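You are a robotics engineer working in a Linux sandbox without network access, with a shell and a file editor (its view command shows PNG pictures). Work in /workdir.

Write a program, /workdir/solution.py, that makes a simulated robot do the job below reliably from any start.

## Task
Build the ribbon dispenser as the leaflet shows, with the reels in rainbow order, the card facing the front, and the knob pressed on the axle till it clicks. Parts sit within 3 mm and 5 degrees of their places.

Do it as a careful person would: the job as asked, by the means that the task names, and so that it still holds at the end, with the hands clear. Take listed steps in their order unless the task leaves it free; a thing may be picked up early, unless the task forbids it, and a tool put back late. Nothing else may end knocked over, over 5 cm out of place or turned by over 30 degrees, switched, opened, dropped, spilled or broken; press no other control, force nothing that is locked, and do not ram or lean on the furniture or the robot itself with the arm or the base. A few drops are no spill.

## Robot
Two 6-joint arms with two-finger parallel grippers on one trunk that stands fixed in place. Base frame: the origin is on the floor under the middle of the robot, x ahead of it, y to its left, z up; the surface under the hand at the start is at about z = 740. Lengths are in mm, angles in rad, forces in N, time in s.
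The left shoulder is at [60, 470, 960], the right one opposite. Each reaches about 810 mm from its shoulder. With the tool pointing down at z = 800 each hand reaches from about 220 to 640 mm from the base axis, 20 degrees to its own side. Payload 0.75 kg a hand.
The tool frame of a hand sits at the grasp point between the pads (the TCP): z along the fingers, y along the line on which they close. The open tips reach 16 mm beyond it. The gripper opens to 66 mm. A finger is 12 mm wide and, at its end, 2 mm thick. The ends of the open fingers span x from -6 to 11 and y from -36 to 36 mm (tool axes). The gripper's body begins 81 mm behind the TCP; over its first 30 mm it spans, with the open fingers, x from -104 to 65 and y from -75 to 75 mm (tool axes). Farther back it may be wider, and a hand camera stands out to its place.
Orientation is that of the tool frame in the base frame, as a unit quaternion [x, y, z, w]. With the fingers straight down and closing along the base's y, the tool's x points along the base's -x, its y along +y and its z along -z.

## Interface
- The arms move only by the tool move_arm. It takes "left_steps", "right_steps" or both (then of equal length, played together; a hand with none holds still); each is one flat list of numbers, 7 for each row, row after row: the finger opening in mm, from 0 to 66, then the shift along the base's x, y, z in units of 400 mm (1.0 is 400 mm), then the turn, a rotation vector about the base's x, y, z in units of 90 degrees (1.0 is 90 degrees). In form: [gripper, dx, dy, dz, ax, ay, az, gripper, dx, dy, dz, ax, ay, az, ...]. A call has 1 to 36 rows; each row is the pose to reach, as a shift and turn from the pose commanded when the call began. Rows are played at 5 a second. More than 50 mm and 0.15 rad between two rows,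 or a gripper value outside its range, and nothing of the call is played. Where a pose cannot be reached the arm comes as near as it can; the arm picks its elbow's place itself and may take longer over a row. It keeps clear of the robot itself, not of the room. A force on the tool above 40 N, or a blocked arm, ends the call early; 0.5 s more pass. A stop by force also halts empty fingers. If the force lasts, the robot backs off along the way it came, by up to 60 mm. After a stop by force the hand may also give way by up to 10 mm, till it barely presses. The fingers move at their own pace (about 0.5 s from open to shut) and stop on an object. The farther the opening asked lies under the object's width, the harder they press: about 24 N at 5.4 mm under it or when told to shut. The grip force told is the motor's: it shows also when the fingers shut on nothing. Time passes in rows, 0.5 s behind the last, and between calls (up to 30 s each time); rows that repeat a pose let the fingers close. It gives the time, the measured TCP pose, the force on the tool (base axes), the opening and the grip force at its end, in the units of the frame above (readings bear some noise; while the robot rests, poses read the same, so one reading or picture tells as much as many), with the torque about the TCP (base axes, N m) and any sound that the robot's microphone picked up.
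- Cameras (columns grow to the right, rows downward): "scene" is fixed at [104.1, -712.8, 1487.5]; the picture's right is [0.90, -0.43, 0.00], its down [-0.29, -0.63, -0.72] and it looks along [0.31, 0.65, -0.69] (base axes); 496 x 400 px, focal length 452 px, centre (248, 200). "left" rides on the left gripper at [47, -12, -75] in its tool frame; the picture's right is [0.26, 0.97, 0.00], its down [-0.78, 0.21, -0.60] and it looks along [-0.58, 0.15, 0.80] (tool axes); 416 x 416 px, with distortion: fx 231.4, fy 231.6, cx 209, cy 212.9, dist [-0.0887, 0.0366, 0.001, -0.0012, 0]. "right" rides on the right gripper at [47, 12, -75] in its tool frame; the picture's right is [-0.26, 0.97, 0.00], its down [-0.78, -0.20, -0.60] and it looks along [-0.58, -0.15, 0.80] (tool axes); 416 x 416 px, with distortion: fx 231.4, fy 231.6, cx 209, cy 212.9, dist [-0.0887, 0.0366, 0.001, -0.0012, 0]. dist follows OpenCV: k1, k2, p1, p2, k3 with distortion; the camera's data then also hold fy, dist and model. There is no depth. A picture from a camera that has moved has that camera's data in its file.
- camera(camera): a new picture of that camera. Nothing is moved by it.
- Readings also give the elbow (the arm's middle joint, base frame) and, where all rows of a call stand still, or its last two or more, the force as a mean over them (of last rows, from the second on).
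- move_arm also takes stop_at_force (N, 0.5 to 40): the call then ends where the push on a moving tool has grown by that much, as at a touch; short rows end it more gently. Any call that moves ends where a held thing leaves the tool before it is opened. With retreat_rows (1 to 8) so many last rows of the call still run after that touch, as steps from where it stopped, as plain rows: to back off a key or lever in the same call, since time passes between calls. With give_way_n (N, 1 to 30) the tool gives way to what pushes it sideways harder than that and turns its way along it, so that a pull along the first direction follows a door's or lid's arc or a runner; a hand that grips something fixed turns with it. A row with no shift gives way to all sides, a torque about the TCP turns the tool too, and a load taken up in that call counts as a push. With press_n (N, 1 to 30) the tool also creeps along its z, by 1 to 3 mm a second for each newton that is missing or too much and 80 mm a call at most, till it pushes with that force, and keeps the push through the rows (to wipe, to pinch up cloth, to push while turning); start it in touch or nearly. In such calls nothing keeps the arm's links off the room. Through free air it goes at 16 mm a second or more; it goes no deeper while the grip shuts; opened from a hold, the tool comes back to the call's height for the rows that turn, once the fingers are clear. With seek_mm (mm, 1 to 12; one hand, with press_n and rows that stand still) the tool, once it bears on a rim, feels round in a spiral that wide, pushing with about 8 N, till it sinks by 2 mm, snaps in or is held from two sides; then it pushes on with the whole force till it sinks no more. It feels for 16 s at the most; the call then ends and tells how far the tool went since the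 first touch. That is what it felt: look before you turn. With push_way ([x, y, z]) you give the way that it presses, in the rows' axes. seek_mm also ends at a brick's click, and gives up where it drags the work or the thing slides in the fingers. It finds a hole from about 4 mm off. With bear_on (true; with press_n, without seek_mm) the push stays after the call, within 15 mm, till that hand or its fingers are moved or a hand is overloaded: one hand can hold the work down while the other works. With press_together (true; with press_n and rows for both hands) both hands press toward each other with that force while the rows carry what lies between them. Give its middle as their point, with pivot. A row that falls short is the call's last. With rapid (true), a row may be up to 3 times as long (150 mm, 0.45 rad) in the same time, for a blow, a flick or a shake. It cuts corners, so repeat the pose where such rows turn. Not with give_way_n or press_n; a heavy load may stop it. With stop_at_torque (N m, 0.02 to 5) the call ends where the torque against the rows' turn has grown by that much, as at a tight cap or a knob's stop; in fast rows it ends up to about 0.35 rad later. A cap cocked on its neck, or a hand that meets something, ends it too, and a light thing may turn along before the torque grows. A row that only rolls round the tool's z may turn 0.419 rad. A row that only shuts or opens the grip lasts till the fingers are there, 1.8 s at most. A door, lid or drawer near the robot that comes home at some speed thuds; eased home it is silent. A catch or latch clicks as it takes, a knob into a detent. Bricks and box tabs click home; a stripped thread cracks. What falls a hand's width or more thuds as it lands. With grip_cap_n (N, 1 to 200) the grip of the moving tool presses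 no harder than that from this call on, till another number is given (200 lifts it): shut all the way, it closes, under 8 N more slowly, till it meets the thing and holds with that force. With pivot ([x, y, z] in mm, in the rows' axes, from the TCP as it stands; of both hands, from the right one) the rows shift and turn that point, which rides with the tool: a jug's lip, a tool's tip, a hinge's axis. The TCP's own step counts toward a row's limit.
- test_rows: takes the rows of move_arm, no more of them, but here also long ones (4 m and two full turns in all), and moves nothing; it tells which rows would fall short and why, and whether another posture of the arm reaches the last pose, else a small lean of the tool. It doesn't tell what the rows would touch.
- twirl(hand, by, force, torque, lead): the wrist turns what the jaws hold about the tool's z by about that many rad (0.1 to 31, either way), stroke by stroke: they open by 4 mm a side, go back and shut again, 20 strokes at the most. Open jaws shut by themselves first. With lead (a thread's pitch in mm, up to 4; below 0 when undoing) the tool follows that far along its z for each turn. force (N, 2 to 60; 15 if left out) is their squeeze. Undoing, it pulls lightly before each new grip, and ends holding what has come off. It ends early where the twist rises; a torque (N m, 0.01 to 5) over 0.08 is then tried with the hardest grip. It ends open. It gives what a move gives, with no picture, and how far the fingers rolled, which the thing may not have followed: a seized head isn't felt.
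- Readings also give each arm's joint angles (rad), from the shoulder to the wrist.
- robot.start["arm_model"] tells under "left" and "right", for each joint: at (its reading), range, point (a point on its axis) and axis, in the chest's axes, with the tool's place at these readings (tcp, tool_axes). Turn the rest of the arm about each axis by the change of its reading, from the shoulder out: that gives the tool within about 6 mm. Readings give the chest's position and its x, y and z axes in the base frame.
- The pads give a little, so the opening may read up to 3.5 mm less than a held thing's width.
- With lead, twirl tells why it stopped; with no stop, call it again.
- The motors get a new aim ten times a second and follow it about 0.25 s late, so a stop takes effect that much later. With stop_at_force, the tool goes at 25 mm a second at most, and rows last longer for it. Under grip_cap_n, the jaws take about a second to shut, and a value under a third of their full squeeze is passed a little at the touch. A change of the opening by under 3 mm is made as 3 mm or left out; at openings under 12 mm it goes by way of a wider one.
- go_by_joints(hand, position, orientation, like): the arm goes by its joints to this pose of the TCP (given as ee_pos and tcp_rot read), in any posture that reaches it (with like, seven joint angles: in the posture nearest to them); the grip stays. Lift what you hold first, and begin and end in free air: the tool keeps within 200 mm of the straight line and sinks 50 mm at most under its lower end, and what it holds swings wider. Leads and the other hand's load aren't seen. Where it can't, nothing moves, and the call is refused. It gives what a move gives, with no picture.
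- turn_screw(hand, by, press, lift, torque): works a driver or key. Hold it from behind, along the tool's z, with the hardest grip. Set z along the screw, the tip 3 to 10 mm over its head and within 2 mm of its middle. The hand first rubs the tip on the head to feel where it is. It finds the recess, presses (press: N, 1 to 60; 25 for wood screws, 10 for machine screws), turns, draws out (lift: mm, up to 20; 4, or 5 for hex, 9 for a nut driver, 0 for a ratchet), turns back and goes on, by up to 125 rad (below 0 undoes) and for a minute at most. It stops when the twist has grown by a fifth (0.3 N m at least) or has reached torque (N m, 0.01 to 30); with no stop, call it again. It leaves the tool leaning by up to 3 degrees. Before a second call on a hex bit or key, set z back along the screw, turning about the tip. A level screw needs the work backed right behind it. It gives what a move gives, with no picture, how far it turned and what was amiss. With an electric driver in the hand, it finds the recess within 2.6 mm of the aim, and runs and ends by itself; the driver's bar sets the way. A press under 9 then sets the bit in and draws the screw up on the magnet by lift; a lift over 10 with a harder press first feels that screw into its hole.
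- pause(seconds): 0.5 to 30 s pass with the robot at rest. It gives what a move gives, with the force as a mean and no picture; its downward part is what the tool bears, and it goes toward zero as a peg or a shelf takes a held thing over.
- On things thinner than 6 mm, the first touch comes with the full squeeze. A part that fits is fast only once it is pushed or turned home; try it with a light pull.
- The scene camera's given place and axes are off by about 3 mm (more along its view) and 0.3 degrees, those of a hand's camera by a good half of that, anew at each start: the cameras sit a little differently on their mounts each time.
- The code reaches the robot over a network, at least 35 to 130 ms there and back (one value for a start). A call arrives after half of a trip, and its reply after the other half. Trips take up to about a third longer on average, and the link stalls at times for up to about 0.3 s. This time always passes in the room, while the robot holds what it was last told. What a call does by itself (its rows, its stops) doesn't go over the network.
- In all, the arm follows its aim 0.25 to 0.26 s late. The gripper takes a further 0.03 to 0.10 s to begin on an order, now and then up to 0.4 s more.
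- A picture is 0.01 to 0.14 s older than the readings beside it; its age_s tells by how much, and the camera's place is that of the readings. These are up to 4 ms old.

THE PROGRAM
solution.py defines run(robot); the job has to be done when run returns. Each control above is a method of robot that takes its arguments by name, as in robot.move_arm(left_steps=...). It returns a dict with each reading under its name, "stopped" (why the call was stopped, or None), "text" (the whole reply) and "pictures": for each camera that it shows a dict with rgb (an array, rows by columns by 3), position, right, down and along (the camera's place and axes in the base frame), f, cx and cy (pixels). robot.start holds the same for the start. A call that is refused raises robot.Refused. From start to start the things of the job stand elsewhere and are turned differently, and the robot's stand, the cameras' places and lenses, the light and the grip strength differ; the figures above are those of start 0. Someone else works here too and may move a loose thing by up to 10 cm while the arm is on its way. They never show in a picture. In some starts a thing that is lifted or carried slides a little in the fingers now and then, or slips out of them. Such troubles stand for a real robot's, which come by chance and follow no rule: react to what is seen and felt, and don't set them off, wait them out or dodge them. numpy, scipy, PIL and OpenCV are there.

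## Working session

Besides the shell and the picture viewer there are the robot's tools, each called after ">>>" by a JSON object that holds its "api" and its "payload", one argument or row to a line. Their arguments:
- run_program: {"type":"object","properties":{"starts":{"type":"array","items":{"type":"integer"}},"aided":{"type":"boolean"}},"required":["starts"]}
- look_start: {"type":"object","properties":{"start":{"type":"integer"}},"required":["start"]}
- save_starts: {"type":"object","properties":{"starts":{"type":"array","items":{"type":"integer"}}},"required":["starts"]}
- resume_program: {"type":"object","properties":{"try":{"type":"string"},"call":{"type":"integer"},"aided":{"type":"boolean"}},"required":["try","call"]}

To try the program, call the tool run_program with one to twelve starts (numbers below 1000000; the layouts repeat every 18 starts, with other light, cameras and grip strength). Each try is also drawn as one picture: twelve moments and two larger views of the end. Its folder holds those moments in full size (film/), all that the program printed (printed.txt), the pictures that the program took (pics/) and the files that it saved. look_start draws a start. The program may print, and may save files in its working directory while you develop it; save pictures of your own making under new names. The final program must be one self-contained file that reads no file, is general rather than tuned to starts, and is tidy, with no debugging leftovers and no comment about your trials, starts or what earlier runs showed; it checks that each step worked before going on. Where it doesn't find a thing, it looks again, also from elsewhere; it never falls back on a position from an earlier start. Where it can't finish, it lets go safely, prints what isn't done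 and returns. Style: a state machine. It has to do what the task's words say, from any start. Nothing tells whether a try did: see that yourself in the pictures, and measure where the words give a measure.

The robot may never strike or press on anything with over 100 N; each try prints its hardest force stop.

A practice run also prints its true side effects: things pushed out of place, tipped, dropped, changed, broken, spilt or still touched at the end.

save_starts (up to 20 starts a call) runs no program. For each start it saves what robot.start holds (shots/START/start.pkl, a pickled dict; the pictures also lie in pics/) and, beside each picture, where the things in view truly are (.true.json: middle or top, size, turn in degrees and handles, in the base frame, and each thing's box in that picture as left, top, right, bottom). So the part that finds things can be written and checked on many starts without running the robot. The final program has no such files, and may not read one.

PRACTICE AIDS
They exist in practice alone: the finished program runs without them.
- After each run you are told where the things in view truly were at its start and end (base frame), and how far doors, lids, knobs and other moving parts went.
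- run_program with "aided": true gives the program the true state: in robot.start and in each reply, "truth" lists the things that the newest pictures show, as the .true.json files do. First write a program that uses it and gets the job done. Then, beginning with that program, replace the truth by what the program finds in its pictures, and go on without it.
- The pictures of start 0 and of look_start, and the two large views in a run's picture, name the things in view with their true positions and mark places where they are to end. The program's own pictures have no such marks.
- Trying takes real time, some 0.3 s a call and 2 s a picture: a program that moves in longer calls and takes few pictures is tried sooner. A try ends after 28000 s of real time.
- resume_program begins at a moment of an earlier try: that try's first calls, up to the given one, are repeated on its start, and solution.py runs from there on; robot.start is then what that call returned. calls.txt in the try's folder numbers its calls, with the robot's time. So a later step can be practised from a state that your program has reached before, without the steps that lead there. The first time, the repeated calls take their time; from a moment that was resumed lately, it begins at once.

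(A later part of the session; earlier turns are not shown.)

>>> {"api": "run_program", "payload": {
  "starts": [23,24,25,26,27,28,29,30]
}}

```text
start 23: the program ran to its end; ended at 1702 s after 1433 calls; force stops 0; side effects: none; picture: runs/035_start23/film.png
truly, at the start (base frame, mm): ribbon stand middle [514.0, 79.0, 776.0], turned 3.0 degrees; ribbon reel middle [583.0, 410.0, 772.0], turned 178.0 degrees; ribbon reel middle [486.0, 354.0, 772.0], turned 178.0 degrees; ribbon reel middle [579.0, 290.0, 772.0], turned 178.0 degrees; ribbon reel middle [491.0, 474.0, 772.0], turned 178.0 degrees; ribbon reel middle [484.0, 294.0, 772.0], turned 178.0 degrees; ribbon reel middle [581.0, 350.0, 772.0], turned 178.0 degrees; ribbon reel middle [488.0, 414.0, 772.0], turned 178.0 degrees; ribbon reel middle [586.0, 470.0, 772.0], turned 178.0 degrees; plywood divider middle [565.0, -130.0, 782.0], turned 2.0 degrees; plywood divider middle [566.0, -168.0, 782.0], turned 2.0 degrees; plywood divider middle [568.0, -206.0, 782.0], turned 2.0 degrees; plywood divider middle [569.0, -244.0, 782.0], turned 2.0 degrees; plywood divider middle [570.0, -282.0, 782.0], turned 2.0 degrees; plywood divider middle [571.0, -320.0, 782.0], turned 2.0 degrees; plywood divider middle [572.0, -358.0, 782.0], turned 2.0 degrees
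truly, at the end (base frame, mm): ribbon stand middle [449.0, 22.0, 776.0], turned -76.0 degrees; ribbon reel middle [449.0, 112.0, 780.0], turned -166.0 degrees; ribbon reel middle [454.0, 87.0, 780.0], turned 14.0 degrees; ribbon reel middle [461.0, 63.0, 780.0], turned -166.0 degrees; ribbon reel middle [466.0, 39.0, 781.0], turned 14.0 degrees; plywood divider middle [451.0, 100.0, 790.0], turned 14.0 degrees; plywood divider middle [457.0, 76.0, 790.0], turned 14.0 degrees; plywood divider middle [464.0, 51.0, 790.0], turned 14.0 degrees; plywood divider middle [469.0, 27.0, 790.0], turned 14.0 degrees; plywood divider middle [476.0, 3.0, 790.0], turned 14.0 degrees; plywood divider middle [482.0, -21.0, 790.0], turned 14.0 degrees; plywood divider middle [487.0, -45.0, 790.0], turned 14.0 degrees; guide bar middle [425.0, 16.0, 773.0], turned -76.0 degrees; name card middle [411.0, 383.0, 761.0], turned -81.0 degrees; axle knob middle [442.0, 140.0, 780.0], turned 14.0 degrees; divider board middle [465.0, -253.0, 753.0], turned -89.0 degrees
Trouble: the card is not where it was.
Trouble: the card was missed.
Trouble: the card was missed.
Trouble: the card was missed.
Trouble: the card was missed.
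Trouble: the card was missed.
Not done: card.
calls 1433 sim 1702 s, real 817 s

start 24: the program ran to its end; ended at 363 s after 235 calls; force stops 0; side effects: none; picture: runs/035_start24/film.png
truly, at the start (base frame, mm): ribbon stand middle [444.0, -38.0, 776.0], turned -62.0 degrees; ribbon reel middle [529.0, 282.0, 772.0], turned -178.0 degrees; ribbon reel middle [436.0, 219.0, 772.0], turned -178.0 degrees; ribbon reel middle [533.0, 162.0, 772.0], turned -178.0 degrees; ribbon reel middle [432.0, 339.0, 772.0], turned -178.0 degrees; ribbon reel middle [438.0, 159.0, 772.0], turned -178.0 degrees; ribbon reel middle [531.0, 222.0, 772.0], turned -178.0 degrees; ribbon reel middle [434.0, 279.0, 772.0], turned -178.0 degrees; ribbon reel middle [527.0, 342.0, 772.0], turned -178.0 degrees; plywood divider middle [512.0, -206.0, 782.0], turned 1.0 degrees; plywood divider middle [513.0, -244.0, 782.0], turned 1.0 degrees; plywood divider middle [514.0, -282.0, 782.0], turned 1.0 degrees; plywood divider middle [515.0, -320.0, 782.0], turned 1.0 degrees; plywood divider middle [516.0, -358.0, 782.0], turned 1.0 degrees; plywood divider middle [517.0, -396.0, 782.0], turned 1.0 degrees; plywood divider middle [518.0, -434.0, 782.0], turned 1.0 degrees
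truly, at the end (base frame, mm): ribbon stand middle [444.0, -38.0, 776.0], turned -62.0 degrees; ribbon reel middle [422.0, 49.0, 781.0], turned 28.0 degrees; ribbon reel middle [432.0, 199.0, 760.0], turned 94.0 degrees; ribbon reel middle [533.0, 163.0, 773.0], turned -178.0 degrees; ribbon reel middle [431.0, 340.0, 772.0], turned -178.0 degrees; ribbon reel middle [438.0, 160.0, 773.0], turned -178.0 degrees; ribbon reel middle [531.0, 223.0, 773.0], turned -178.0 degrees; ribbon reel middle [434.0, 280.0, 772.0], turned -178.0 degrees; ribbon reel middle [526.0, 343.0, 773.0], turned -178.0 degrees; plywood divider middle [512.0, -206.0, 782.0], turned 1.0 degrees; plywood divider middle [513.0, -244.0, 782.0], turned 1.0 degrees; plywood divider middle [514.0, -282.0, 782.0], turned 1.0 degrees; plywood divider middle [515.0, -320.0, 782.0], turned 1.0 degrees; plywood divider middle [516.0, -358.0, 782.0], turned 1.0 degrees; plywood divider middle [517.0, -396.0, 782.0], turned 1.0 degrees; plywood divider middle [518.0, -434.0, 782.0], turned 1.0 degrees
Trouble: the left arm was stopped.
Trouble: the orange reel is not where it was.
Trouble: the orange reel is not where it was.
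Trouble: the orange reel is not where it was.
Trouble: the orange reel is not where it was.
Trouble: the orange reel is not where it was.
Not done: orange reel, yellow reel, green reel, teal reel, blue reel, purple reel, pink reel, divider 1, divider 2, divider 3, divider 4, divider 5, divider 6, divider 7, axle, knob, guide bar, card.
calls 235 sim 363 s, real 141 s

start 25: the program ran to its end; ended at 1613 s after 1276 calls; force stops 0; side effects: none; picture: runs/035_start25/film.png
truly, at the start (base frame, mm): ribbon stand middle [412.0, -81.0, 776.0], turned 105.0 degrees; ribbon reel middle [475.0, 257.0, 772.0], turned 175.0 degrees; ribbon reel middle [375.0, 205.0, 772.0], turned 175.0 degrees; ribbon reel middle [465.0, 138.0, 772.0], turned 175.0 degrees; ribbon reel middle [385.0, 325.0, 772.0], turned 175.0 degrees; ribbon reel middle [370.0, 146.0, 772.0], turned 175.0 degrees; ribbon reel middle [470.0, 197.0, 772.0], turned 175.0 degrees; ribbon reel middle [380.0, 265.0, 772.0], turned 175.0 degrees; ribbon reel middle [480.0, 317.0, 772.0], turned 175.0 degrees; plywood divider middle [466.0, -253.0, 782.0], turned 4.0 degrees; plywood divider middle [468.0, -291.0, 782.0], turned 4.0 degrees; plywood divider middle [471.0, -329.0, 782.0], turned 4.0 degrees; plywood divider middle [473.0, -367.0, 782.0], turned 4.0 degrees; plywood divider middle [475.0, -405.0, 782.0], turned 4.0 degrees; plywood divider middle [478.0, -443.0, 782.0], turned 4.0 degrees; plywood divider middle [480.0, -480.0, 782.0], turned 4.0 degrees
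truly, at the end (base frame, mm): ribbon stand middle [361.0, -95.0, 776.0], turned -57.0 degrees; ribbon reel middle [331.0, -11.0, 781.0], turned -148.0 degrees; ribbon reel middle [346.0, -32.0, 781.0], turned -147.0 degrees; ribbon reel middle [359.0, -52.0, 781.0], turned -147.0 degrees; ribbon reel middle [372.0, -74.0, 781.0], turned -147.0 degrees; ribbon reel middle [387.0, -94.0, 780.0], turned -147.0 degrees; ribbon reel middle [400.0, -115.0, 780.0], turned -147.0 degrees; ribbon reel middle [413.0, -135.0, 780.0], turned -147.0 degrees; ribbon reel middle [426.0, -159.0, 780.0], turned -147.0 degrees; plywood divider middle [338.0, -21.0, 790.0], turned 33.0 degrees; plywood divider middle [351.0, -40.0, 791.0], turned 33.0 degrees; plywood divider middle [365.0, -63.0, 790.0], turned 33.0 degrees; plywood divider middle [380.0, -86.0, 791.0], turned 33.0 degrees; plywood divider middle [393.0, -105.0, 790.0], turned 33.0 degrees; plywood divider middle [406.0, -126.0, 790.0], turned 33.0 degrees; plywood divider middle [420.0, -147.0, 790.0], turned 33.0 degrees
The dispenser is built.
calls 1276 sim 1613 s, real 815 s

start 26: the program ran to its end; ended at 1583 s after 1338 calls; force stops 0; side effects: none; picture: runs/035_start26/film.png
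truly, at the start (base frame, mm): ribbon stand middle [437.0, -110.0, 776.0], turned 54.0 degrees; ribbon reel middle [523.0, 221.0, 772.0], turned -177.0 degrees; ribbon reel middle [432.0, 156.0, 772.0], turned -177.0 degrees; ribbon reel middle [530.0, 102.0, 772.0], turned -177.0 degrees; ribbon reel middle [424.0, 276.0, 772.0], turned -177.0 degrees; ribbon reel middle [435.0, 96.0, 772.0], turned -177.0 degrees; ribbon reel middle [526.0, 161.0, 772.0], turned -177.0 degrees; ribbon reel middle [428.0, 216.0, 772.0], turned -177.0 degrees; ribbon reel middle [519.0, 281.0, 772.0], turned -177.0 degrees; plywood divider middle [529.0, -300.0, 782.0], turned -4.0 degrees; plywood divider middle [527.0, -337.0, 782.0], turned -4.0 degrees; plywood divider middle [524.0, -375.0, 782.0], turned -4.0 degrees; plywood divider middle [522.0, -413.0, 782.0], turned -4.0 degrees; plywood divider middle [519.0, -451.0, 782.0], turned -4.0 degrees; plywood divider middle [516.0, -489.0, 782.0], turned -4.0 degrees; plywood divider middle [514.0, -527.0, 782.0], turned -4.0 degrees
truly, at the end (base frame, mm): ribbon stand middle [385.0, -69.0, 776.0], turned -63.0 degrees; ribbon reel middle [362.0, 18.0, 781.0], turned -153.0 degrees; ribbon reel middle [376.0, -3.0, 781.0], turned -153.0 degrees; ribbon reel middle [385.0, -27.0, 780.0], turned -153.0 degrees; ribbon reel middle [399.0, -48.0, 780.0], turned -153.0 degrees; ribbon reel middle [410.0, -70.0, 780.0], turned -152.0 degrees; ribbon reel middle [422.0, -93.0, 780.0], turned -153.0 degrees; ribbon reel middle [434.0, -115.0, 780.0], turned -153.0 degrees; ribbon reel middle [443.0, -138.0, 781.0], turned -153.0 degrees; plywood divider middle [369.0, 7.0, 790.0], turned 27.0 degrees; plywood divider middle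 [380.0, -15.0, 790.0], turned 27.0 degrees; plywood divider middle [392.0, -37.0, 790.0], turned 27.0 degrees; plywood divider middle [403.0, -59.0, 790.0], turned 28.0 degrees; plywood divider middle [415.0, -82.0, 790.0], turned 27.0 degrees; plywood divider middle [426.0, -102.0, 791.0], turned 27.0 degrees; plywood divider middle [437.0, -124.0, 791.0], turned 27.0 degrees
The dispenser is built.
calls 1338 sim 1583 s, real 830 s

start 27: the program ran to its end; ended at 1874 s after 1440 calls; force stops 3, the hardest at 40 N; side effects: none; picture: runs/035_start27/film.png
truly, at the start (base frame, mm): ribbon stand middle [484.0, -16.0, 776.0], turned 57.0 degrees; ribbon reel middle [533.0, 289.0, 772.0], turned -179.0 degrees; ribbon reel middle [439.0, 227.0, 772.0], turned -179.0 degrees; ribbon reel middle [535.0, 169.0, 772.0], turned -179.0 degrees; ribbon reel middle [437.0, 347.0, 772.0], turned -179.0 degrees; ribbon reel middle [440.0, 167.0, 772.0], turned -179.0 degrees; ribbon reel middle [534.0, 229.0, 772.0], turned -179.0 degrees; ribbon reel middle [438.0, 287.0, 772.0], turned -179.0 degrees; ribbon reel middle [532.0, 349.0, 772.0], turned -179.0 degrees; plywood divider middle [530.0, -214.0, 782.0], turned 2.0 degrees; plywood divider middle [531.0, -252.0, 782.0], turned 2.0 degrees; plywood divider middle [532.0, -290.0, 782.0], turned 2.0 degrees; plywood divider middle [533.0, -328.0, 782.0], turned 2.0 degrees; plywood divider middle [534.0, -366.0, 782.0], turned 2.0 degrees; plywood divider middle [535.0, -404.0, 782.0], turned 2.0 degrees; axle rod middle [442.0, -330.0, 763.0], turned -178.0 degrees
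truly, at the end (base frame, mm): ribbon stand middle [402.0, -68.0, 776.0], turned -69.0 degrees; ribbon reel middle [392.0, 21.0, 781.0], turned -159.0 degrees; ribbon reel middle [400.0, -2.0, 781.0], turned -159.0 degrees; ribbon reel middle [410.0, -26.0, 781.0], turned -159.0 degrees; ribbon reel middle [418.0, -49.0, 781.0], turned -159.0 degrees; ribbon reel middle [426.0, -72.0, 781.0], turned -159.0 degrees; ribbon reel middle [436.0, -96.0, 781.0], turned -159.0 degrees; plywood divider middle [396.0, 9.0, 790.0], turned -159.0 degrees; plywood divider middle [405.0, -14.0, 790.0], turned -159.0 degrees; plywood divider middle [413.0, -37.0, 790.0], turned 21.0 degrees; plywood divider middle [422.0, -61.0, 790.0], turned 21.0 degrees; plywood divider middle [431.0, -84.0, 790.0], turned 21.0 degrees; plywood divider middle [440.0, -108.0, 790.0], turned 21.0 degrees; plywood divider middle [449.0, -131.0, 790.0], turned 21.0 degrees; axle rod middle [423.0, -63.0, 780.0], turned -159.0 degrees; guide bar middle [356.0, -336.0, 760.0], turned -88.0 degrees
Trouble: the divider 1 is not where it was.
Trouble: the divider 1 is not where it was.
Trouble: the divider 1 is not where it was.
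Trouble: the knob did not click.
Trouble: the knob did not click.
Trouble: the knob did not click.
Trouble: the knob did not click.
Trouble: the knob did not click.
Trouble: the knob did not click.
Not done: knob, guide bar, card.
calls 1440 sim 1874 s, real 1157 s

start 28: the program ran to its end; ended at 1534 s after 1305 calls; force stops 0; side effects: none; picture: runs/035_start28/film.png
truly, at the start (base frame, mm): ribbon stand middle [546.0, 30.0, 776.0], turned -159.0 degrees; ribbon reel middle [619.0, 394.0, 772.0], turned -176.0 degrees; ribbon reel middle [529.0, 327.0, 772.0], turned -176.0 degrees; ribbon reel middle [628.0, 274.0, 772.0], turned -176.0 degrees; ribbon reel middle [520.0, 446.0, 772.0], turned -176.0 degrees; ribbon reel middle [533.0, 267.0, 772.0], turned -176.0 degrees; ribbon reel middle [624.0, 334.0, 772.0], turned -176.0 degrees; ribbon reel middle [524.0, 387.0, 772.0], turned -176.0 degrees; ribbon reel middle [614.0, 454.0, 772.0], turned -176.0 degrees; plywood divider middle [625.0, -177.0, 782.0], turned 1.0 degrees; plywood divider middle [626.0, -215.0, 782.0], turned 1.0 degrees; plywood divider middle [627.0, -253.0, 782.0], turned 1.0 degrees; plywood divider middle [627.0, -291.0, 782.0], turned 1.0 degrees; plywood divider middle [628.0, -329.0, 782.0], turned 1.0 degrees; plywood divider middle [629.0, -367.0, 782.0], turned 1.0 degrees; plywood divider middle [630.0, -405.0, 782.0], turned 1.0 degrees
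truly, at the end (base frame, mm): ribbon stand middle [484.0, -19.0, 776.0], turned -74.0 degrees; ribbon reel middle [479.0, 71.0, 780.0], turned 16.0 degrees; ribbon reel middle [486.0, 47.0, 780.0], turned 16.0 degrees; ribbon reel middle [494.0, 23.0, 781.0], turned -163.0 degrees; ribbon reel middle [501.0, 0.0, 780.0], turned 16.0 degrees; ribbon reel middle [507.0, -25.0, 781.0], turned 16.0 degrees; ribbon reel middle [514.0, -48.0, 780.0], turned 16.0 degrees; ribbon reel middle [521.0, -72.0, 780.0], turned 16.0 degrees; ribbon reel middle [529.0, -96.0, 780.0], turned 17.0 degrees; plywood divider middle [483.0, 59.0, 790.0], turned 16.0 degrees; plywood divider middle [490.0, 35.0, 790.0], turned 16.0 degrees; plywood divider middle [497.0, 11.0, 790.0], turned 16.0 degrees; plywood divider middle [504.0, -13.0, 790.0], turned 16.0 degrees; plywood divider middle [511.0, -37.0, 790.0], turned 17.0 degrees; plywood divider middle [518.0, -61.0, 790.0], turned 16.0 degrees; plywood divider middle [525.0, -85.0, 790.0], turned 16.0 degrees
The dispenser is built.
calls 1305 sim 1534 s, real 778 s

start 29: the program ran to its end; ended at 1638 s after 1380 calls; force stops 0; side effects: none; picture: runs/035_start29/film.png
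truly, at the start (base frame, mm): ribbon stand middle [409.0, 12.0, 776.0], turned 161.0 degrees; ribbon reel middle [465.0, 329.0, 772.0], turned 179.0 degrees; ribbon reel middle [370.0, 270.0, 772.0], turned 179.0 degrees; ribbon reel middle [464.0, 209.0, 772.0], turned 179.0 degrees; ribbon reel middle [371.0, 390.0, 772.0], turned 179.0 degrees; ribbon reel middle [369.0, 210.0, 772.0], turned 179.0 degrees; ribbon reel middle [465.0, 269.0, 772.0], turned 179.0 degrees; ribbon reel middle [370.0, 330.0, 772.0], turned 179.0 degrees; ribbon reel middle [466.0, 389.0, 772.0], turned 179.0 degrees; plywood divider middle [472.0, -196.0, 782.0], turned -2.0 degrees; plywood divider middle [471.0, -234.0, 782.0], turned -2.0 degrees; plywood divider middle [469.0, -272.0, 782.0], turned -2.0 degrees; plywood divider middle [468.0, -310.0, 782.0], turned -2.0 degrees; plywood divider middle [466.0, -348.0, 782.0], turned -2.0 degrees; plywood divider middle [464.0, -386.0, 782.0], turned -2.0 degrees; plywood divider middle [463.0, -424.0, 782.0], turned -2.0 degrees
truly, at the end (base frame, mm): ribbon stand middle [302.0, 20.0, 776.0], turned -83.0 degrees; ribbon reel middle [312.0, 110.0, 781.0], turned -173.0 degrees; ribbon reel middle [314.0, 85.0, 781.0], turned -173.0 degrees; ribbon reel middle [319.0, 61.0, 781.0], turned -173.0 degrees; ribbon reel middle [321.0, 36.0, 781.0], turned -173.0 degrees; ribbon reel middle [325.0, 11.0, 781.0], turned -172.0 degrees; ribbon reel middle [328.0, -14.0, 781.0], turned -173.0 degrees; ribbon reel middle [331.0, -39.0, 781.0], turned 7.0 degrees; ribbon reel middle [334.0, -64.0, 781.0], turned 7.0 degrees; plywood divider middle [313.0, 97.0, 790.0], turned 7.0 degrees; plywood divider middle [316.0, 72.0,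 790.0], turned 7.0 degrees; plywood divider middle [319.0, 48.0, 790.0], turned 8.0 degrees; plywood divider middle [323.0, 21.0, 791.0], turned 7.0 degrees; plywood divider middle [326.0, -2.0, 790.0], turned 8.0 degrees; plywood divider middle [329.0, -26.0, 790.0], turned 8.0 degrees; plywood divider middle [332.0, -51.0, 790.0], turned 8.0 degrees
Trouble: the card does not sit right.
The dispenser is built.
calls 1380 sim 1638 s, real 847 s

start 30: the program ran to its end; ended at 1605 s after 1357 calls; force stops 0; side effects: none; picture: runs/035_start30/film.png
truly, at the start (base frame, mm): ribbon stand middle [478.0, 65.0, 776.0], turned 34.0 degrees; ribbon reel middle [582.0, 403.0, 772.0], turned 180.0 degrees; ribbon reel middle [486.0, 344.0, 772.0], turned 180.0 degrees; ribbon reel middle [581.0, 283.0, 772.0], turned 180.0 degrees; ribbon reel middle [487.0, 464.0, 772.0], turned 180.0 degrees; ribbon reel middle [486.0, 284.0, 772.0], turned 180.0 degrees; ribbon reel middle [581.0, 343.0, 772.0], turned 180.0 degrees; ribbon reel middle [487.0, 404.0, 772.0], turned 180.0 degrees; ribbon reel middle [582.0, 463.0, 772.0], turned 180.0 degrees; plywood divider middle [582.0, -105.0, 782.0], turned -5.0 degrees; plywood divider middle [579.0, -143.0, 782.0], turned -5.0 degrees; plywood divider middle [576.0, -181.0, 782.0], turned -5.0 degrees; plywood divider middle [573.0, -219.0, 782.0], turned -5.0 degrees; plywood divider middle [569.0, -257.0, 782.0], turned -5.0 degrees; plywood divider middle [566.0, -295.0, 782.0], turned -5.0 degrees; plywood divider middle [563.0, -333.0, 782.0], turned -5.0 degrees
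truly, at the end (base frame, mm): ribbon stand middle [414.0, 81.0, 776.0], turned -89.0 degrees; ribbon reel middle [434.0, 170.0, 781.0], turned 1.0 degrees; ribbon reel middle [434.0, 145.0, 781.0], turned 1.0 degrees; ribbon reel middle [434.0, 119.0, 781.0], turned 1.0 degrees; ribbon reel middle [436.0, 94.0, 781.0], turned 1.0 degrees; ribbon reel middle [435.0, 69.0, 781.0], turned 2.0 degrees; ribbon reel middle [436.0, 44.0, 781.0], turned 2.0 degrees; ribbon reel middle [436.0, 20.0, 781.0], turned 1.0 degrees; ribbon reel middle [437.0, -5.0, 781.0], turned -178.0 degrees; plywood divider middle [434.0, 157.0, 790.0], turned -179.0 degrees; plywood divider middle [434.0, 132.0, 790.0], turned -179.0 degrees; plywood divider middle [435.0, 107.0, 790.0], turned -179.0 degrees; plywood divider middle [435.0, 82.0, 790.0], turned -179.0 degrees; plywood divider middle [436.0, 57.0, 790.0], turned -178.0 degrees; plywood divider middle [437.0, 32.0, 790.0], turned -179.0 degrees; plywood divider middle [437.0, 7.0, 790.0], turned -179.0 degrees
The dispenser is built.
calls 1357 sim 1605 s, real 846 s
```

```bash
cd /workdir; wc -l src/*; cat sm.sh rg.sh; ls runs | tail -20
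```

```text
  180 src/a_geometry.py
  185 src/b_shapes.py
  182 src/c_vision.py
   72 src/d_survey.py
  214 src/e_arm.py
  157 src/f_plan.py
  144 src/g_scene.py
  592 src/h_job.py
 1726 total
#!/bin/bash
# summary of a run's log
grep -E "SEATED|GATE|DOWN|SWE|SWAY|TIP|\] AT |REPLY|===== (drag|rec|find)|Trouble|TROUBLE|NOTE" $1/log.txt | cut -c1-150 | tail -${2:-60}
#!/bin/bash
awk -F'[][]' -v a=$2 -v b=$3 '$2>=a && $2<=b' $1/log.txt | grep -v -E "${4:-xxxx}" | sed 's/  */ /g' | cut -c1-${5:-140} | head -70
026_start18
027_start18
028_start18
029_start18
030_start18
031_start18
032_start18
033_start19
033_start20
033_start21
033_start22
034_start0
035_start23
035_start24
035_start25
035_start26
035_start27
035_start28
035_start29
035_start30
```

```bash
cd /workdir; cat src/a_geometry.py src/b_shapes.py
```

```text
"""Builds the ribbon dispenser with two arms and their hand cameras.

Everything is found by fitting edge models of the parts to the pictures.  The same pictures calibrate the
arms.  A state machine takes the leaflet's steps in order and checks each part where it has been put.
Lengths are in mm, angles in rad, poses are 4 x 4 matrices.
"""
from collections import namedtuple
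from dataclasses import dataclass

import cv2
import numpy as np
from numpy.linalg import inv, norm
from scipy.optimize import linear_sum_assignment
from scipy.spatial import cKDTree
from scipy.spatial.transform import Rotation

TABLE = 740.0
DEG = np.pi / 180
X, Y, Z = np.eye(3)


class Trouble(Exception):
    """A step did not work."""


# ---------------------------------------------------------------- geometry

def unit(v):
    return np.asarray(v, float) / norm(v)


def dot(a, b):
    return (a * b).sum(-1)


def pose(rotation=None, position=(0, 0, 0)):
    T = np.eye(4)
    if rotation is not None:
        T[:3, :3] = rotation
    T[:3, 3] = position
    return T


def shift(x=0.0, y=0.0, z=0.0):
    return pose(None, (x, y, z))


def turn(vector):
    return pose(cv2.Rodrigues(np.array(vector, float))[0])


def about(point, vector):
    """The turn about an axis through a point."""
    return shift(*point) @ turn(vector) @ shift(*-np.asarray(point))


def flat_pose(x, y, yaw, z=TABLE):
    """An upright pose, or an array of them."""
    T = np.zeros(np.shape(yaw) + (4, 4)) + np.eye(4)
    T[..., 0, 0], T[..., 0, 1], T[..., 1, 0], T[..., 1, 1] = np.cos(yaw), -np.sin(yaw), np.sin(yaw), np.cos(yaw)
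    T[..., 0, 3], T[..., 1, 3], T[..., 2, 3] = x, y, z
    return T


def yaw_of(T):
    return np.arctan2(T[1, 0], T[0, 0])


def wrapped(angle):
    return (angle + np.pi) % (2 * np.pi) - np.pi


def rotation_vector(T):
    return Rotation.from_matrix(T[:3, :3]).as_rotvec()


def motion(d):
    """The pose that turns by d[:3] and shifts by d[3:]."""
    return shift(*d[3:]) @ turn(d[:3])


def difference(A, B):
    """The d with B = A @ motion(d)."""
    D = inv(A) @ B
    return np.r_[rotation_vector(D), D[:3, 3]]


def between(A, B, share):
    return A @ motion(difference(A, B) * share)


def apply(T, points):
    return np.asarray(points, float) @ T[:3, :3].T + T[:3, 3]


def spread(turns, shifts):
    """The covariance of a pose, from standard deviations in degrees and mm."""
    return np.diag(np.r_[np.ones(3) * turns * DEG, np.ones(3) * shifts] ** 2)


def carried(cov, T):
    """The covariance of a pose that lies at T in a frame whose own pose has the given covariance."""
    J = np.zeros((6, 6))
    J[:3, :3] = J[3:, 3:] = T[:3, :3].T
    J[3:, :3] = T[:3, :3].T @ np.cross(np.eye(3), T[:3, 3]).T
    return J @ cov @ J.T


def hand_turn(heading, tilt):
    """Fingers down and tilted towards the heading, which is also where the camera looks."""
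    return turn(Z * heading) @ turn(Y * (np.pi - tilt))


# ---------------------------------------------------------------- kinematics of an arm

UPPER_ARM, FOREARM, WRIST_TO_TCP, ELBOW_BEND = 305.9, 300.0, 199.7, 0.1974
JOINT_LOW = np.array([-3.05, -1.81, 0.04, -3.05, 0.25, -3.05])
JOINT_HIGH = np.array([3.05, 1.22, 3.10, 3.05, 2.19, 3.05])
FLANGE, TCP_TO_TIPS = turn(Y * np.pi / 2), shift(2.8, 0, 16)
EASY_REACH, TRUNK_FRONT, TRUNK_TOP = 588.0, 162.0, 862.0

# The hand's frame has the tool's axes, with its origin between the finger tips.  These balls cover the open hand.
HAND_BALLS = np.array([(0, s * y, z, radius) for s in (-1, 1) for y, z, radius in ((38, -12, 14), (47, -48, 26), (50, -100, 32))]
                      + [(0, 0, -100, 32), (46, 0, -95, 24), (-72, 0, -138, 42), (0, 0, -145, 40), (0, 0, -185, 40)], float)
ARM_RADII = np.r_[HAND_BALLS[:, 3], [45] * 12]


def shoulder(side):
    return np.array([60.0, 470.0 * side, 960.0])


def forward(side, q):
    elbow = shift(*shoulder(side)) @ turn(Z * q[0]) @ turn(Y * (q[1] + ELBOW_BEND)) @ shift(z=UPPER_ARM)
    wrist = elbow @ turn(Y * (q[2] - ELBOW_BEND - np.pi / 2)) @ shift(FOREARM)
    return wrist @ turn(X * q[3]) @ turn(Y * q[4]) @ turn(X * q[5]) @ shift(WRIST_TO_TCP) @ FLANGE


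def inverse(side, T):
    """The joints that put the TCP at T (one pose or many), and how far the wrist is then from the shoulder."""
    across, closing, along = T[..., :3, 0], T[..., :3, 1], T[..., :3, 2]
    x, y, z = np.moveaxis(T[..., :3, 3] - WRIST_TO_TCP * along - shoulder(side), -1, 0)
    stretch = np.sqrt(x * x + y * y + z * z)
    d = np.clip(stretch, 20, UPPER_ARM + FOREARM - 0.01)
    waist, lean = np.arctan2(y, x), np.arctan2(np.hypot(x, y), z)
    upper = lean - np.arccos((UPPER_ARM ** 2 + d * d - FOREARM ** 2) / (2 * UPPER_ARM * d)) - ELBOW_BEND
    fore = lean + np.arccos((FOREARM ** 2 + d * d - UPPER_ARM ** 2) / (2 * FOREARM * d))
    ahead = np.stack([np.cos(waist) * np.sin(fore), np.sin(waist) * np.sin(fore), np.cos(fore)], -1)
    left = np.stack([-np.sin(waist), np.cos(waist), 0 * waist], -1)
    roll = np.arctan2(dot(left, along), -dot(np.cross(ahead, left), along))
    pitch = np.arccos(np.clip(dot(ahead, along), -1, 1))
    return np.stack([waist, upper, fore - upper, roll, pitch, np.arctan2(dot(ahead, closing), -dot(ahead, across))], -1), stretch


def hand_balls(T):
    return HAND_BALLS[:, :3] @ np.swapaxes(T[..., :3, :3], -1, -2) + T[..., None, :3, 3]


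def arm_balls(side, T):
    """The middles of balls that cover an arm whose hand is at T (one pose or many)."""
    tcp = T @ inv(TCP_TO_TIPS)
    waist, lean = np.moveaxis(inverse(side, tcp)[0][..., :2] + (0, ELBOW_BEND), -1, 0)
    upper = UPPER_ARM * np.stack([np.cos(waist) * np.sin(lean), np.sin(waist) * np.sin(lean), np.cos(lean)], -1)
    elbow, wrist = shoulder(side) + upper, tcp[..., :3, 3] - WRIST_TO_TCP * tcp[..., :3, 2]
    return np.concatenate([hand_balls(T), np.linspace(wrist, elbow, 8, axis=-2),
                           np.linspace(elbow, elbow - upper, 6, axis=-2)[..., 1:5, :]], -2)


def apart(side, T, other):
    """The gap between an arm whose hand is at T (one pose or many) and the other arm."""
    gaps = norm(arm_balls(side, T)[..., None, :] - arm_balls(-side, other)[..., None, :, :], axis=-1)
    return (gaps - ARM_RADII - ARM_RADII[:, None]).min((-1, -2))


def margin(side, T):
    """By how many mm the finger tips are within easy reach at T.  A joint near its limit counts as no reach."""
    q, stretch = inverse(side, T @ inv(TCP_TO_TIPS))
    free = np.minimum(q - JOINT_LOW, JOINT_HIGH - q).min(-1) - 0.12
    balls = hand_balls(T)
    trunk = (np.maximum(balls[..., 0] - TRUNK_FRONT, balls[..., 2] - TRUNK_TOP) - HAND_BALLS[:, 3]).min(-1)
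    return np.min([EASY_REACH - stretch, stretch - 240, free * 300, trunk - 10], 0)
# ---------------------------------------------------------------- edge models

class Solid:
    """A convex body, lofted through rings of points."""

    def __init__(self, rings, smooth=False, drawn=True):
        rings = np.array(rings, float)
        m, n, _ = rings.shape
        self.corners = rings.reshape(-1, 3)
        faces = [range(n), range((m - 1) * n, m * n)]
        faces += [[a * n + i, a * n + (i + 1) % n, (a + 1) * n + (i + 1) % n, (a + 1) * n + i]
                  for a in range(m - 1) for i in range(n)]
        planes = []
        for face in faces:
            p = self.corners[list(face)]
            middle = p.mean(0)
            normal = unit(np.cross(p - middle, np.roll(p, -1, 0) - middle).sum(0))
            normal *= np.sign(normal @ (middle - self.corners.mean(0)))
            planes.append(np.r_[normal, normal @ middle])
        self.planes = np.array(planes)
        normals = self.planes[:, :3]
        walls = normals[2:].reshape(m - 1, n, 3)
        self.edges = []
        for a in range(m if drawn else 0):
            for i in range(n):
                self.edges.append((rings[a, i], rings[a, (i + 1) % n], walls[a - 1, i] if a else normals[0],
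                                   walls[a, i] if a < m - 1 else normals[1], False))
                if a < m - 1:
                    self.edges.append((rings[a, i], rings[a + 1, i], walls[a, i - 1], walls[a, i], smooth))


def ring(profile, axis, at):
    return np.insert(np.array(profile, float), axis, at, axis=1)


def rectangle(a0, a1, b0, b1):
    return [(a0, b0), (a1, b0), (a1, b1), (a0, b1)]


def circle(a, b, radius, n=32):
    angles = np.arange(n) * 2 * np.pi / n
    return np.c_[np.cos(angles), np.sin(angles)] * radius * (1 + 3.3 / n ** 2) + (a, b)


def mirrored(half, middle=0.0):
    return [(middle + a, b) for a, b in half] + [(middle - a, b) for a, b in half[::-1]]


def prism(profile, axis, low, high, drawn=True):
    return Solid([ring(profile, axis, low), ring(profile, axis, high)], drawn=drawn)


def box(x0, x1, y0, y1, z0, z1):
    return prism(rectangle(x0, x1, y0, y1), 2, z0, z1)


def block(x, y, half_x, half_y, z0, z1):
    return box(x - half_x, x + half_x, y - half_y, y + half_y, z0, z1)


def lathe(steps, axis=0, centre=(0, 0), n=32, drawn=True):
    return Solid([ring(circle(*centre, radius, n), axis, at) for at, radius in steps], True, drawn)


def marking(loop, normal):
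    """The edges of a loop that is drawn on a face."""
    return [(a, b, normal, normal, False) for a, b in zip(loop, np.roll(loop, -1, 0))]


class Shape:
    """Points along the edges of a rigid thing, with the bodies that can hide them."""

    def __init__(self, solids, markings=(), step=2.0, above=-np.inf):
        rows = []
        for a, b, face1, face2, smooth in [e for s in solids for e in s.edges] + [e for m in markings for e in m]:
            n = max(1, round(norm(b - a) / step))
            rows += [np.r_[a + (b - a) * (k + 0.5) / n, unit(b - a), face1, face2, smooth] for k in range(n)]
        rows = np.array([row for row in rows if row[2] > above])
        self.points, self.along, self.face1, self.face2 = (rows[:, k:k + 3] for k in (0, 3, 6, 9))
        self.smooth = rows[:, 12] > 0
        self.planes = np.vstack([s.planes for s in solids]).astype(np.float32)
        self.first_plane = np.cumsum([0] + [len(s.planes) for s in solids[:-1]])
        corners = np.vstack([s.corners for s in solids])
        self.low, self.high = corners.min(0), corners.max(0)
        self.middle, self.radius = (self.low + self.high) / 2, norm(self.high - self.low) / 2
        self.corners = np.array(np.meshgrid(*zip(self.low, self.high))).reshape(3, -1).T

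    def hides(self, eye, points, skin):
        """Which points lie behind the shape, shrunk by skin, as seen from the eye."""
        rays = points - eye
        near = norm(np.cross(rays, self.middle - eye), axis=1) < (self.radius + 2) * norm(rays, axis=1)
        slope = rays[near].astype(np.float32) @ self.planes[:, :3].T
        slope[np.abs(slope) < 1e-6] = 1e-6
        cut = (self.planes[:, 3] - skin - self.planes[:, :3] @ eye).astype(np.float32) / slope
        enter = np.maximum.reduceat(np.where(slope < 0, cut, 0), self.first_plane, axis=1)
        leave = np.minimum.reduceat(np.where(slope > 0, cut, 1), self.first_plane, axis=1)
        near[near] = (np.maximum(enter, 0) < np.minimum(leave, 1)).any(1)
        return near


# The stand's x runs along the axle to the right, its y to the back; its origin is under its middle.
AXLE_Y, AXLE_Z, DECK, PLATE_IN, PLATE_OUT, PLATE_TOP = 21.0, 38.7, 13.7, 95.3, 105.3, 69.7
PITCH, PIN_X, PIN_Y, POST_TOP, SLOT_Y = 25.0, 100.0, -25.0, 27.5, -47.0
STAND_FEET, MAT_TOP = 1.5, 7.0


def stand_shape():
    solids = [block(0, 0, 107.6, 54.6, 0, DECK), block(0, SLOT_Y, 31.4, 4.3, DECK, 20.8)]
    markings = [marking(ring(rectangle(-29.3, 29.3, SLOT_Y - 2.1, SLOT_Y + 2.1), 2, 20.8), Z)]
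    plate = mirrored([(30, DECK), (30, 49.5), (25, 61.6), (12, PLATE_TOP)], AXLE_Y)
    hole = circle(AXLE_Y, AXLE_Z, 4.5, 12)
    for s in (-1, 1):
        solids += [prism(plate, 0, s * PLATE_IN, s * PLATE_OUT),
                   block(0, AXLE_Y + s * 20.7, PLATE_IN, 2.15, DECK, 20.5),
                   block(s * PIN_X, PIN_Y, 5.9, 5.9, DECK, POST_TOP),
                   lathe([(POST_TOP, 2.4), (35.7, 2.4), (38.7, 1.5)], 2, (s * PIN_X, PIN_Y), 12)]
        markings += [marking(ring(hole, 0, s * PLATE_IN), -s * X), marking(ring(hole, 0, s * PLATE_OUT), s * X)]
        for x in np.arange(-3, 4) * PITCH + s * 3.3:
            rib = [(x - 1.5, DECK), (x + 1.5, DECK), (x + 1.5, 22.2), (x, 24.7), (x - 1.5, 22.2)]
            solids.append(prism(rib, 1, AXLE_Y - 18.55, AXLE_Y + 18.55))
    return Shape(solids, markings)


def reel_shape():
    solids = [lathe([(-6, 24), (6, 24)], drawn=False)] + [lathe([(s * 5.95, 25), (s * 7.05, 25)]) for s in (-1, 1)]
    return Shape(solids, [marking(ring(circle(0, 0, radius, 24), 0, s * 7.05), s * X)
                          for radius in (19, 11, 7.9) for s in (-1, 1)])


def divider_shape(above=-np.inf):
    tab, body = [(17.8, -25), (17.8, -14)], [(26, -14), (26, 16.8), (14.7, 36.7), (7.4, 45)]
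    return Shape([prism(mirrored(tab + body), 0, -1.5, 1.5), prism(mirrored(body), 0, -1.5, 1.5, drawn=False)],
                 [marking(ring(circle(0, 0, 5.8, 16), 0, s * 1.5), s * X) for s in (-1, 1)], above=above)


AXLE_LENGTH, TAB_CORNER = 224.0, np.array([0, 17.8, -25])
STAND, REEL, DIVIDER, CROWN = stand_shape(), reel_shape(), divider_shape(), divider_shape(above=20)
AXLE = Shape([lathe([(-AXLE_LENGTH, 1.4), (2.4 - AXLE_LENGTH, 3.8), (0, 3.8)]), lathe([(0, 10.9), (15.6, 10.9), (18, 8.2)])])
KNOB = Shape([lathe([(-20, 8.4), (-17.5, 11), (0, 11)])], [marking(ring(circle(0, 0, 4.4, 12), 0, 0), X)])
BAR = Shape([block(0, 0, 106, 6, 0, 8)], [marking(ring(circle(s * PIN_X, 0, 3, 12), 2, 8), Z) for s in (-1, 1)])
CARD = Shape([block(0, 0, 27.5, 1, 0, 28)], [marking(ring(rectangle(-25.5, 25.5, 24, 26.1), 1, -1), -Y)])

# Each mat has the axes of a stand that faces the robot.  The homes are where the parts lie on it.
REEL_HOMES = [shift(x, y, 32) for y in (-47.5, 47.5) for x in (-90, -30, 30, 90)]
DIVIDER_HOMES = [shift(38 * k, 0, 32) for k in range(-3, 4)]
KNOB_HOME, CARD_HOME = shift(75, -132.8, 18.1), shift(-60.6, -133.5, MAT_TOP)
AXLE_HOME, BAR_HOME = shift(103, -90.6, 23.2), shift(0, -165, 15.9)
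LEFT_MAT = Shape([box(-144.9, 134.8, -178.4, 101.3, 0, MAT_TOP), block(-60.6, -133.5, 31.4, 4, MAT_TOP, 15.9)]
                 + [block(65, -132.8 + s * 11, 6.8, 1.5, MAT_TOP, 10.1) for s in (-1, 1)]
                 + [block(*home[:2, 3], 10.8, 22, MAT_TOP, 14) for home in REEL_HOMES], step=3)
RIGHT_MAT = Shape([box(-139.8, 139.8, -229.8, 49.8, 0, MAT_TOP)]
                  + [block(*home[:2, 3], 4.65, 21.5, MAT_TOP, 15.9) for home in DIVIDER_HOMES]
                  + [block(x, -90.6, 4, 7.1, MAT_TOP, 24.3) for x in (-69.8, 60)]
                  + [block(x, -165, 3.9, 11.9, MAT_TOP, 15.9) for x in (-60, 60)], step=3)

CAMERA_MOUNT = {1: motion([-0.5442, -0.4186, 1.2641, 44.2, -12.5, -91.1]),
                -1: motion([-0.4484, -0.5827, 1.7593, 44.2, 12.5, -91.1])}
FINGER_EDGES = np.array([[[-3.28, -0.45, 3.56], [-25.56, 5.76, -57.97]], [[2.05, -0.25, 5.93], [-4.71, -0.14, 4.88]],
                         [[4.16, -0.03, 4.96], [12.55, 18.22, -36.81]], [[-0.4, 1.67, -14.93], [-16.18, 6.0, -59.04]]])
FINGER_BARS = [[(2.7, 6), (-4.9, 5.5), (-11.3, -12.5), (7.2, -12.5)], [(-2.3, -11.5), (-11.3, -11.5), (-29.3, -66.5), (-19.3, -66.5)],
               [(7.2, -11.5), (-3.8, -11.5), (4.7, -53.5), (13.7, -45.5)],
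               [(13.7, -44.5), (4.7, -52.5), (12.7, -70.5), (27.7, -66.5), (25.7, -54.5)],
               [(-29.3, -62.5), (20.7, -62.5), (20.7, -74.5), (-41.3, -84.5)]]


def finger_edges(opening):
    """Points on the fingers' outlines, and the edges' directions there."""
    points, along = [], []
    for s in (-1, 1):
        for a, b in (FINGER_EDGES + Y * opening / 2) * (1, s, 1):
            n = round(norm(b - a) / 2)
            points += [a + (b - a) * (k + 0.5) / n for k in range(n)]
            along += [unit(b - a)] * n
    return np.array(points), np.array(along)


def finger_bodies(opening):
    """The fingers as convex clouds of points."""
    share = np.linspace(0, 1, 6)[:, None, None]
    for s in (-1, 1):
        for bar in FINGER_BARS:
            corners = np.array([(x, s * (opening / 2 + y), z) for x, z in bar for y in (0.15 - 0.1 * z, 3.3 - 0.42 * z)])
            yield (corners * share + np.roll(corners, 2, 0) * (1 - share)).reshape(-1, 3)
```

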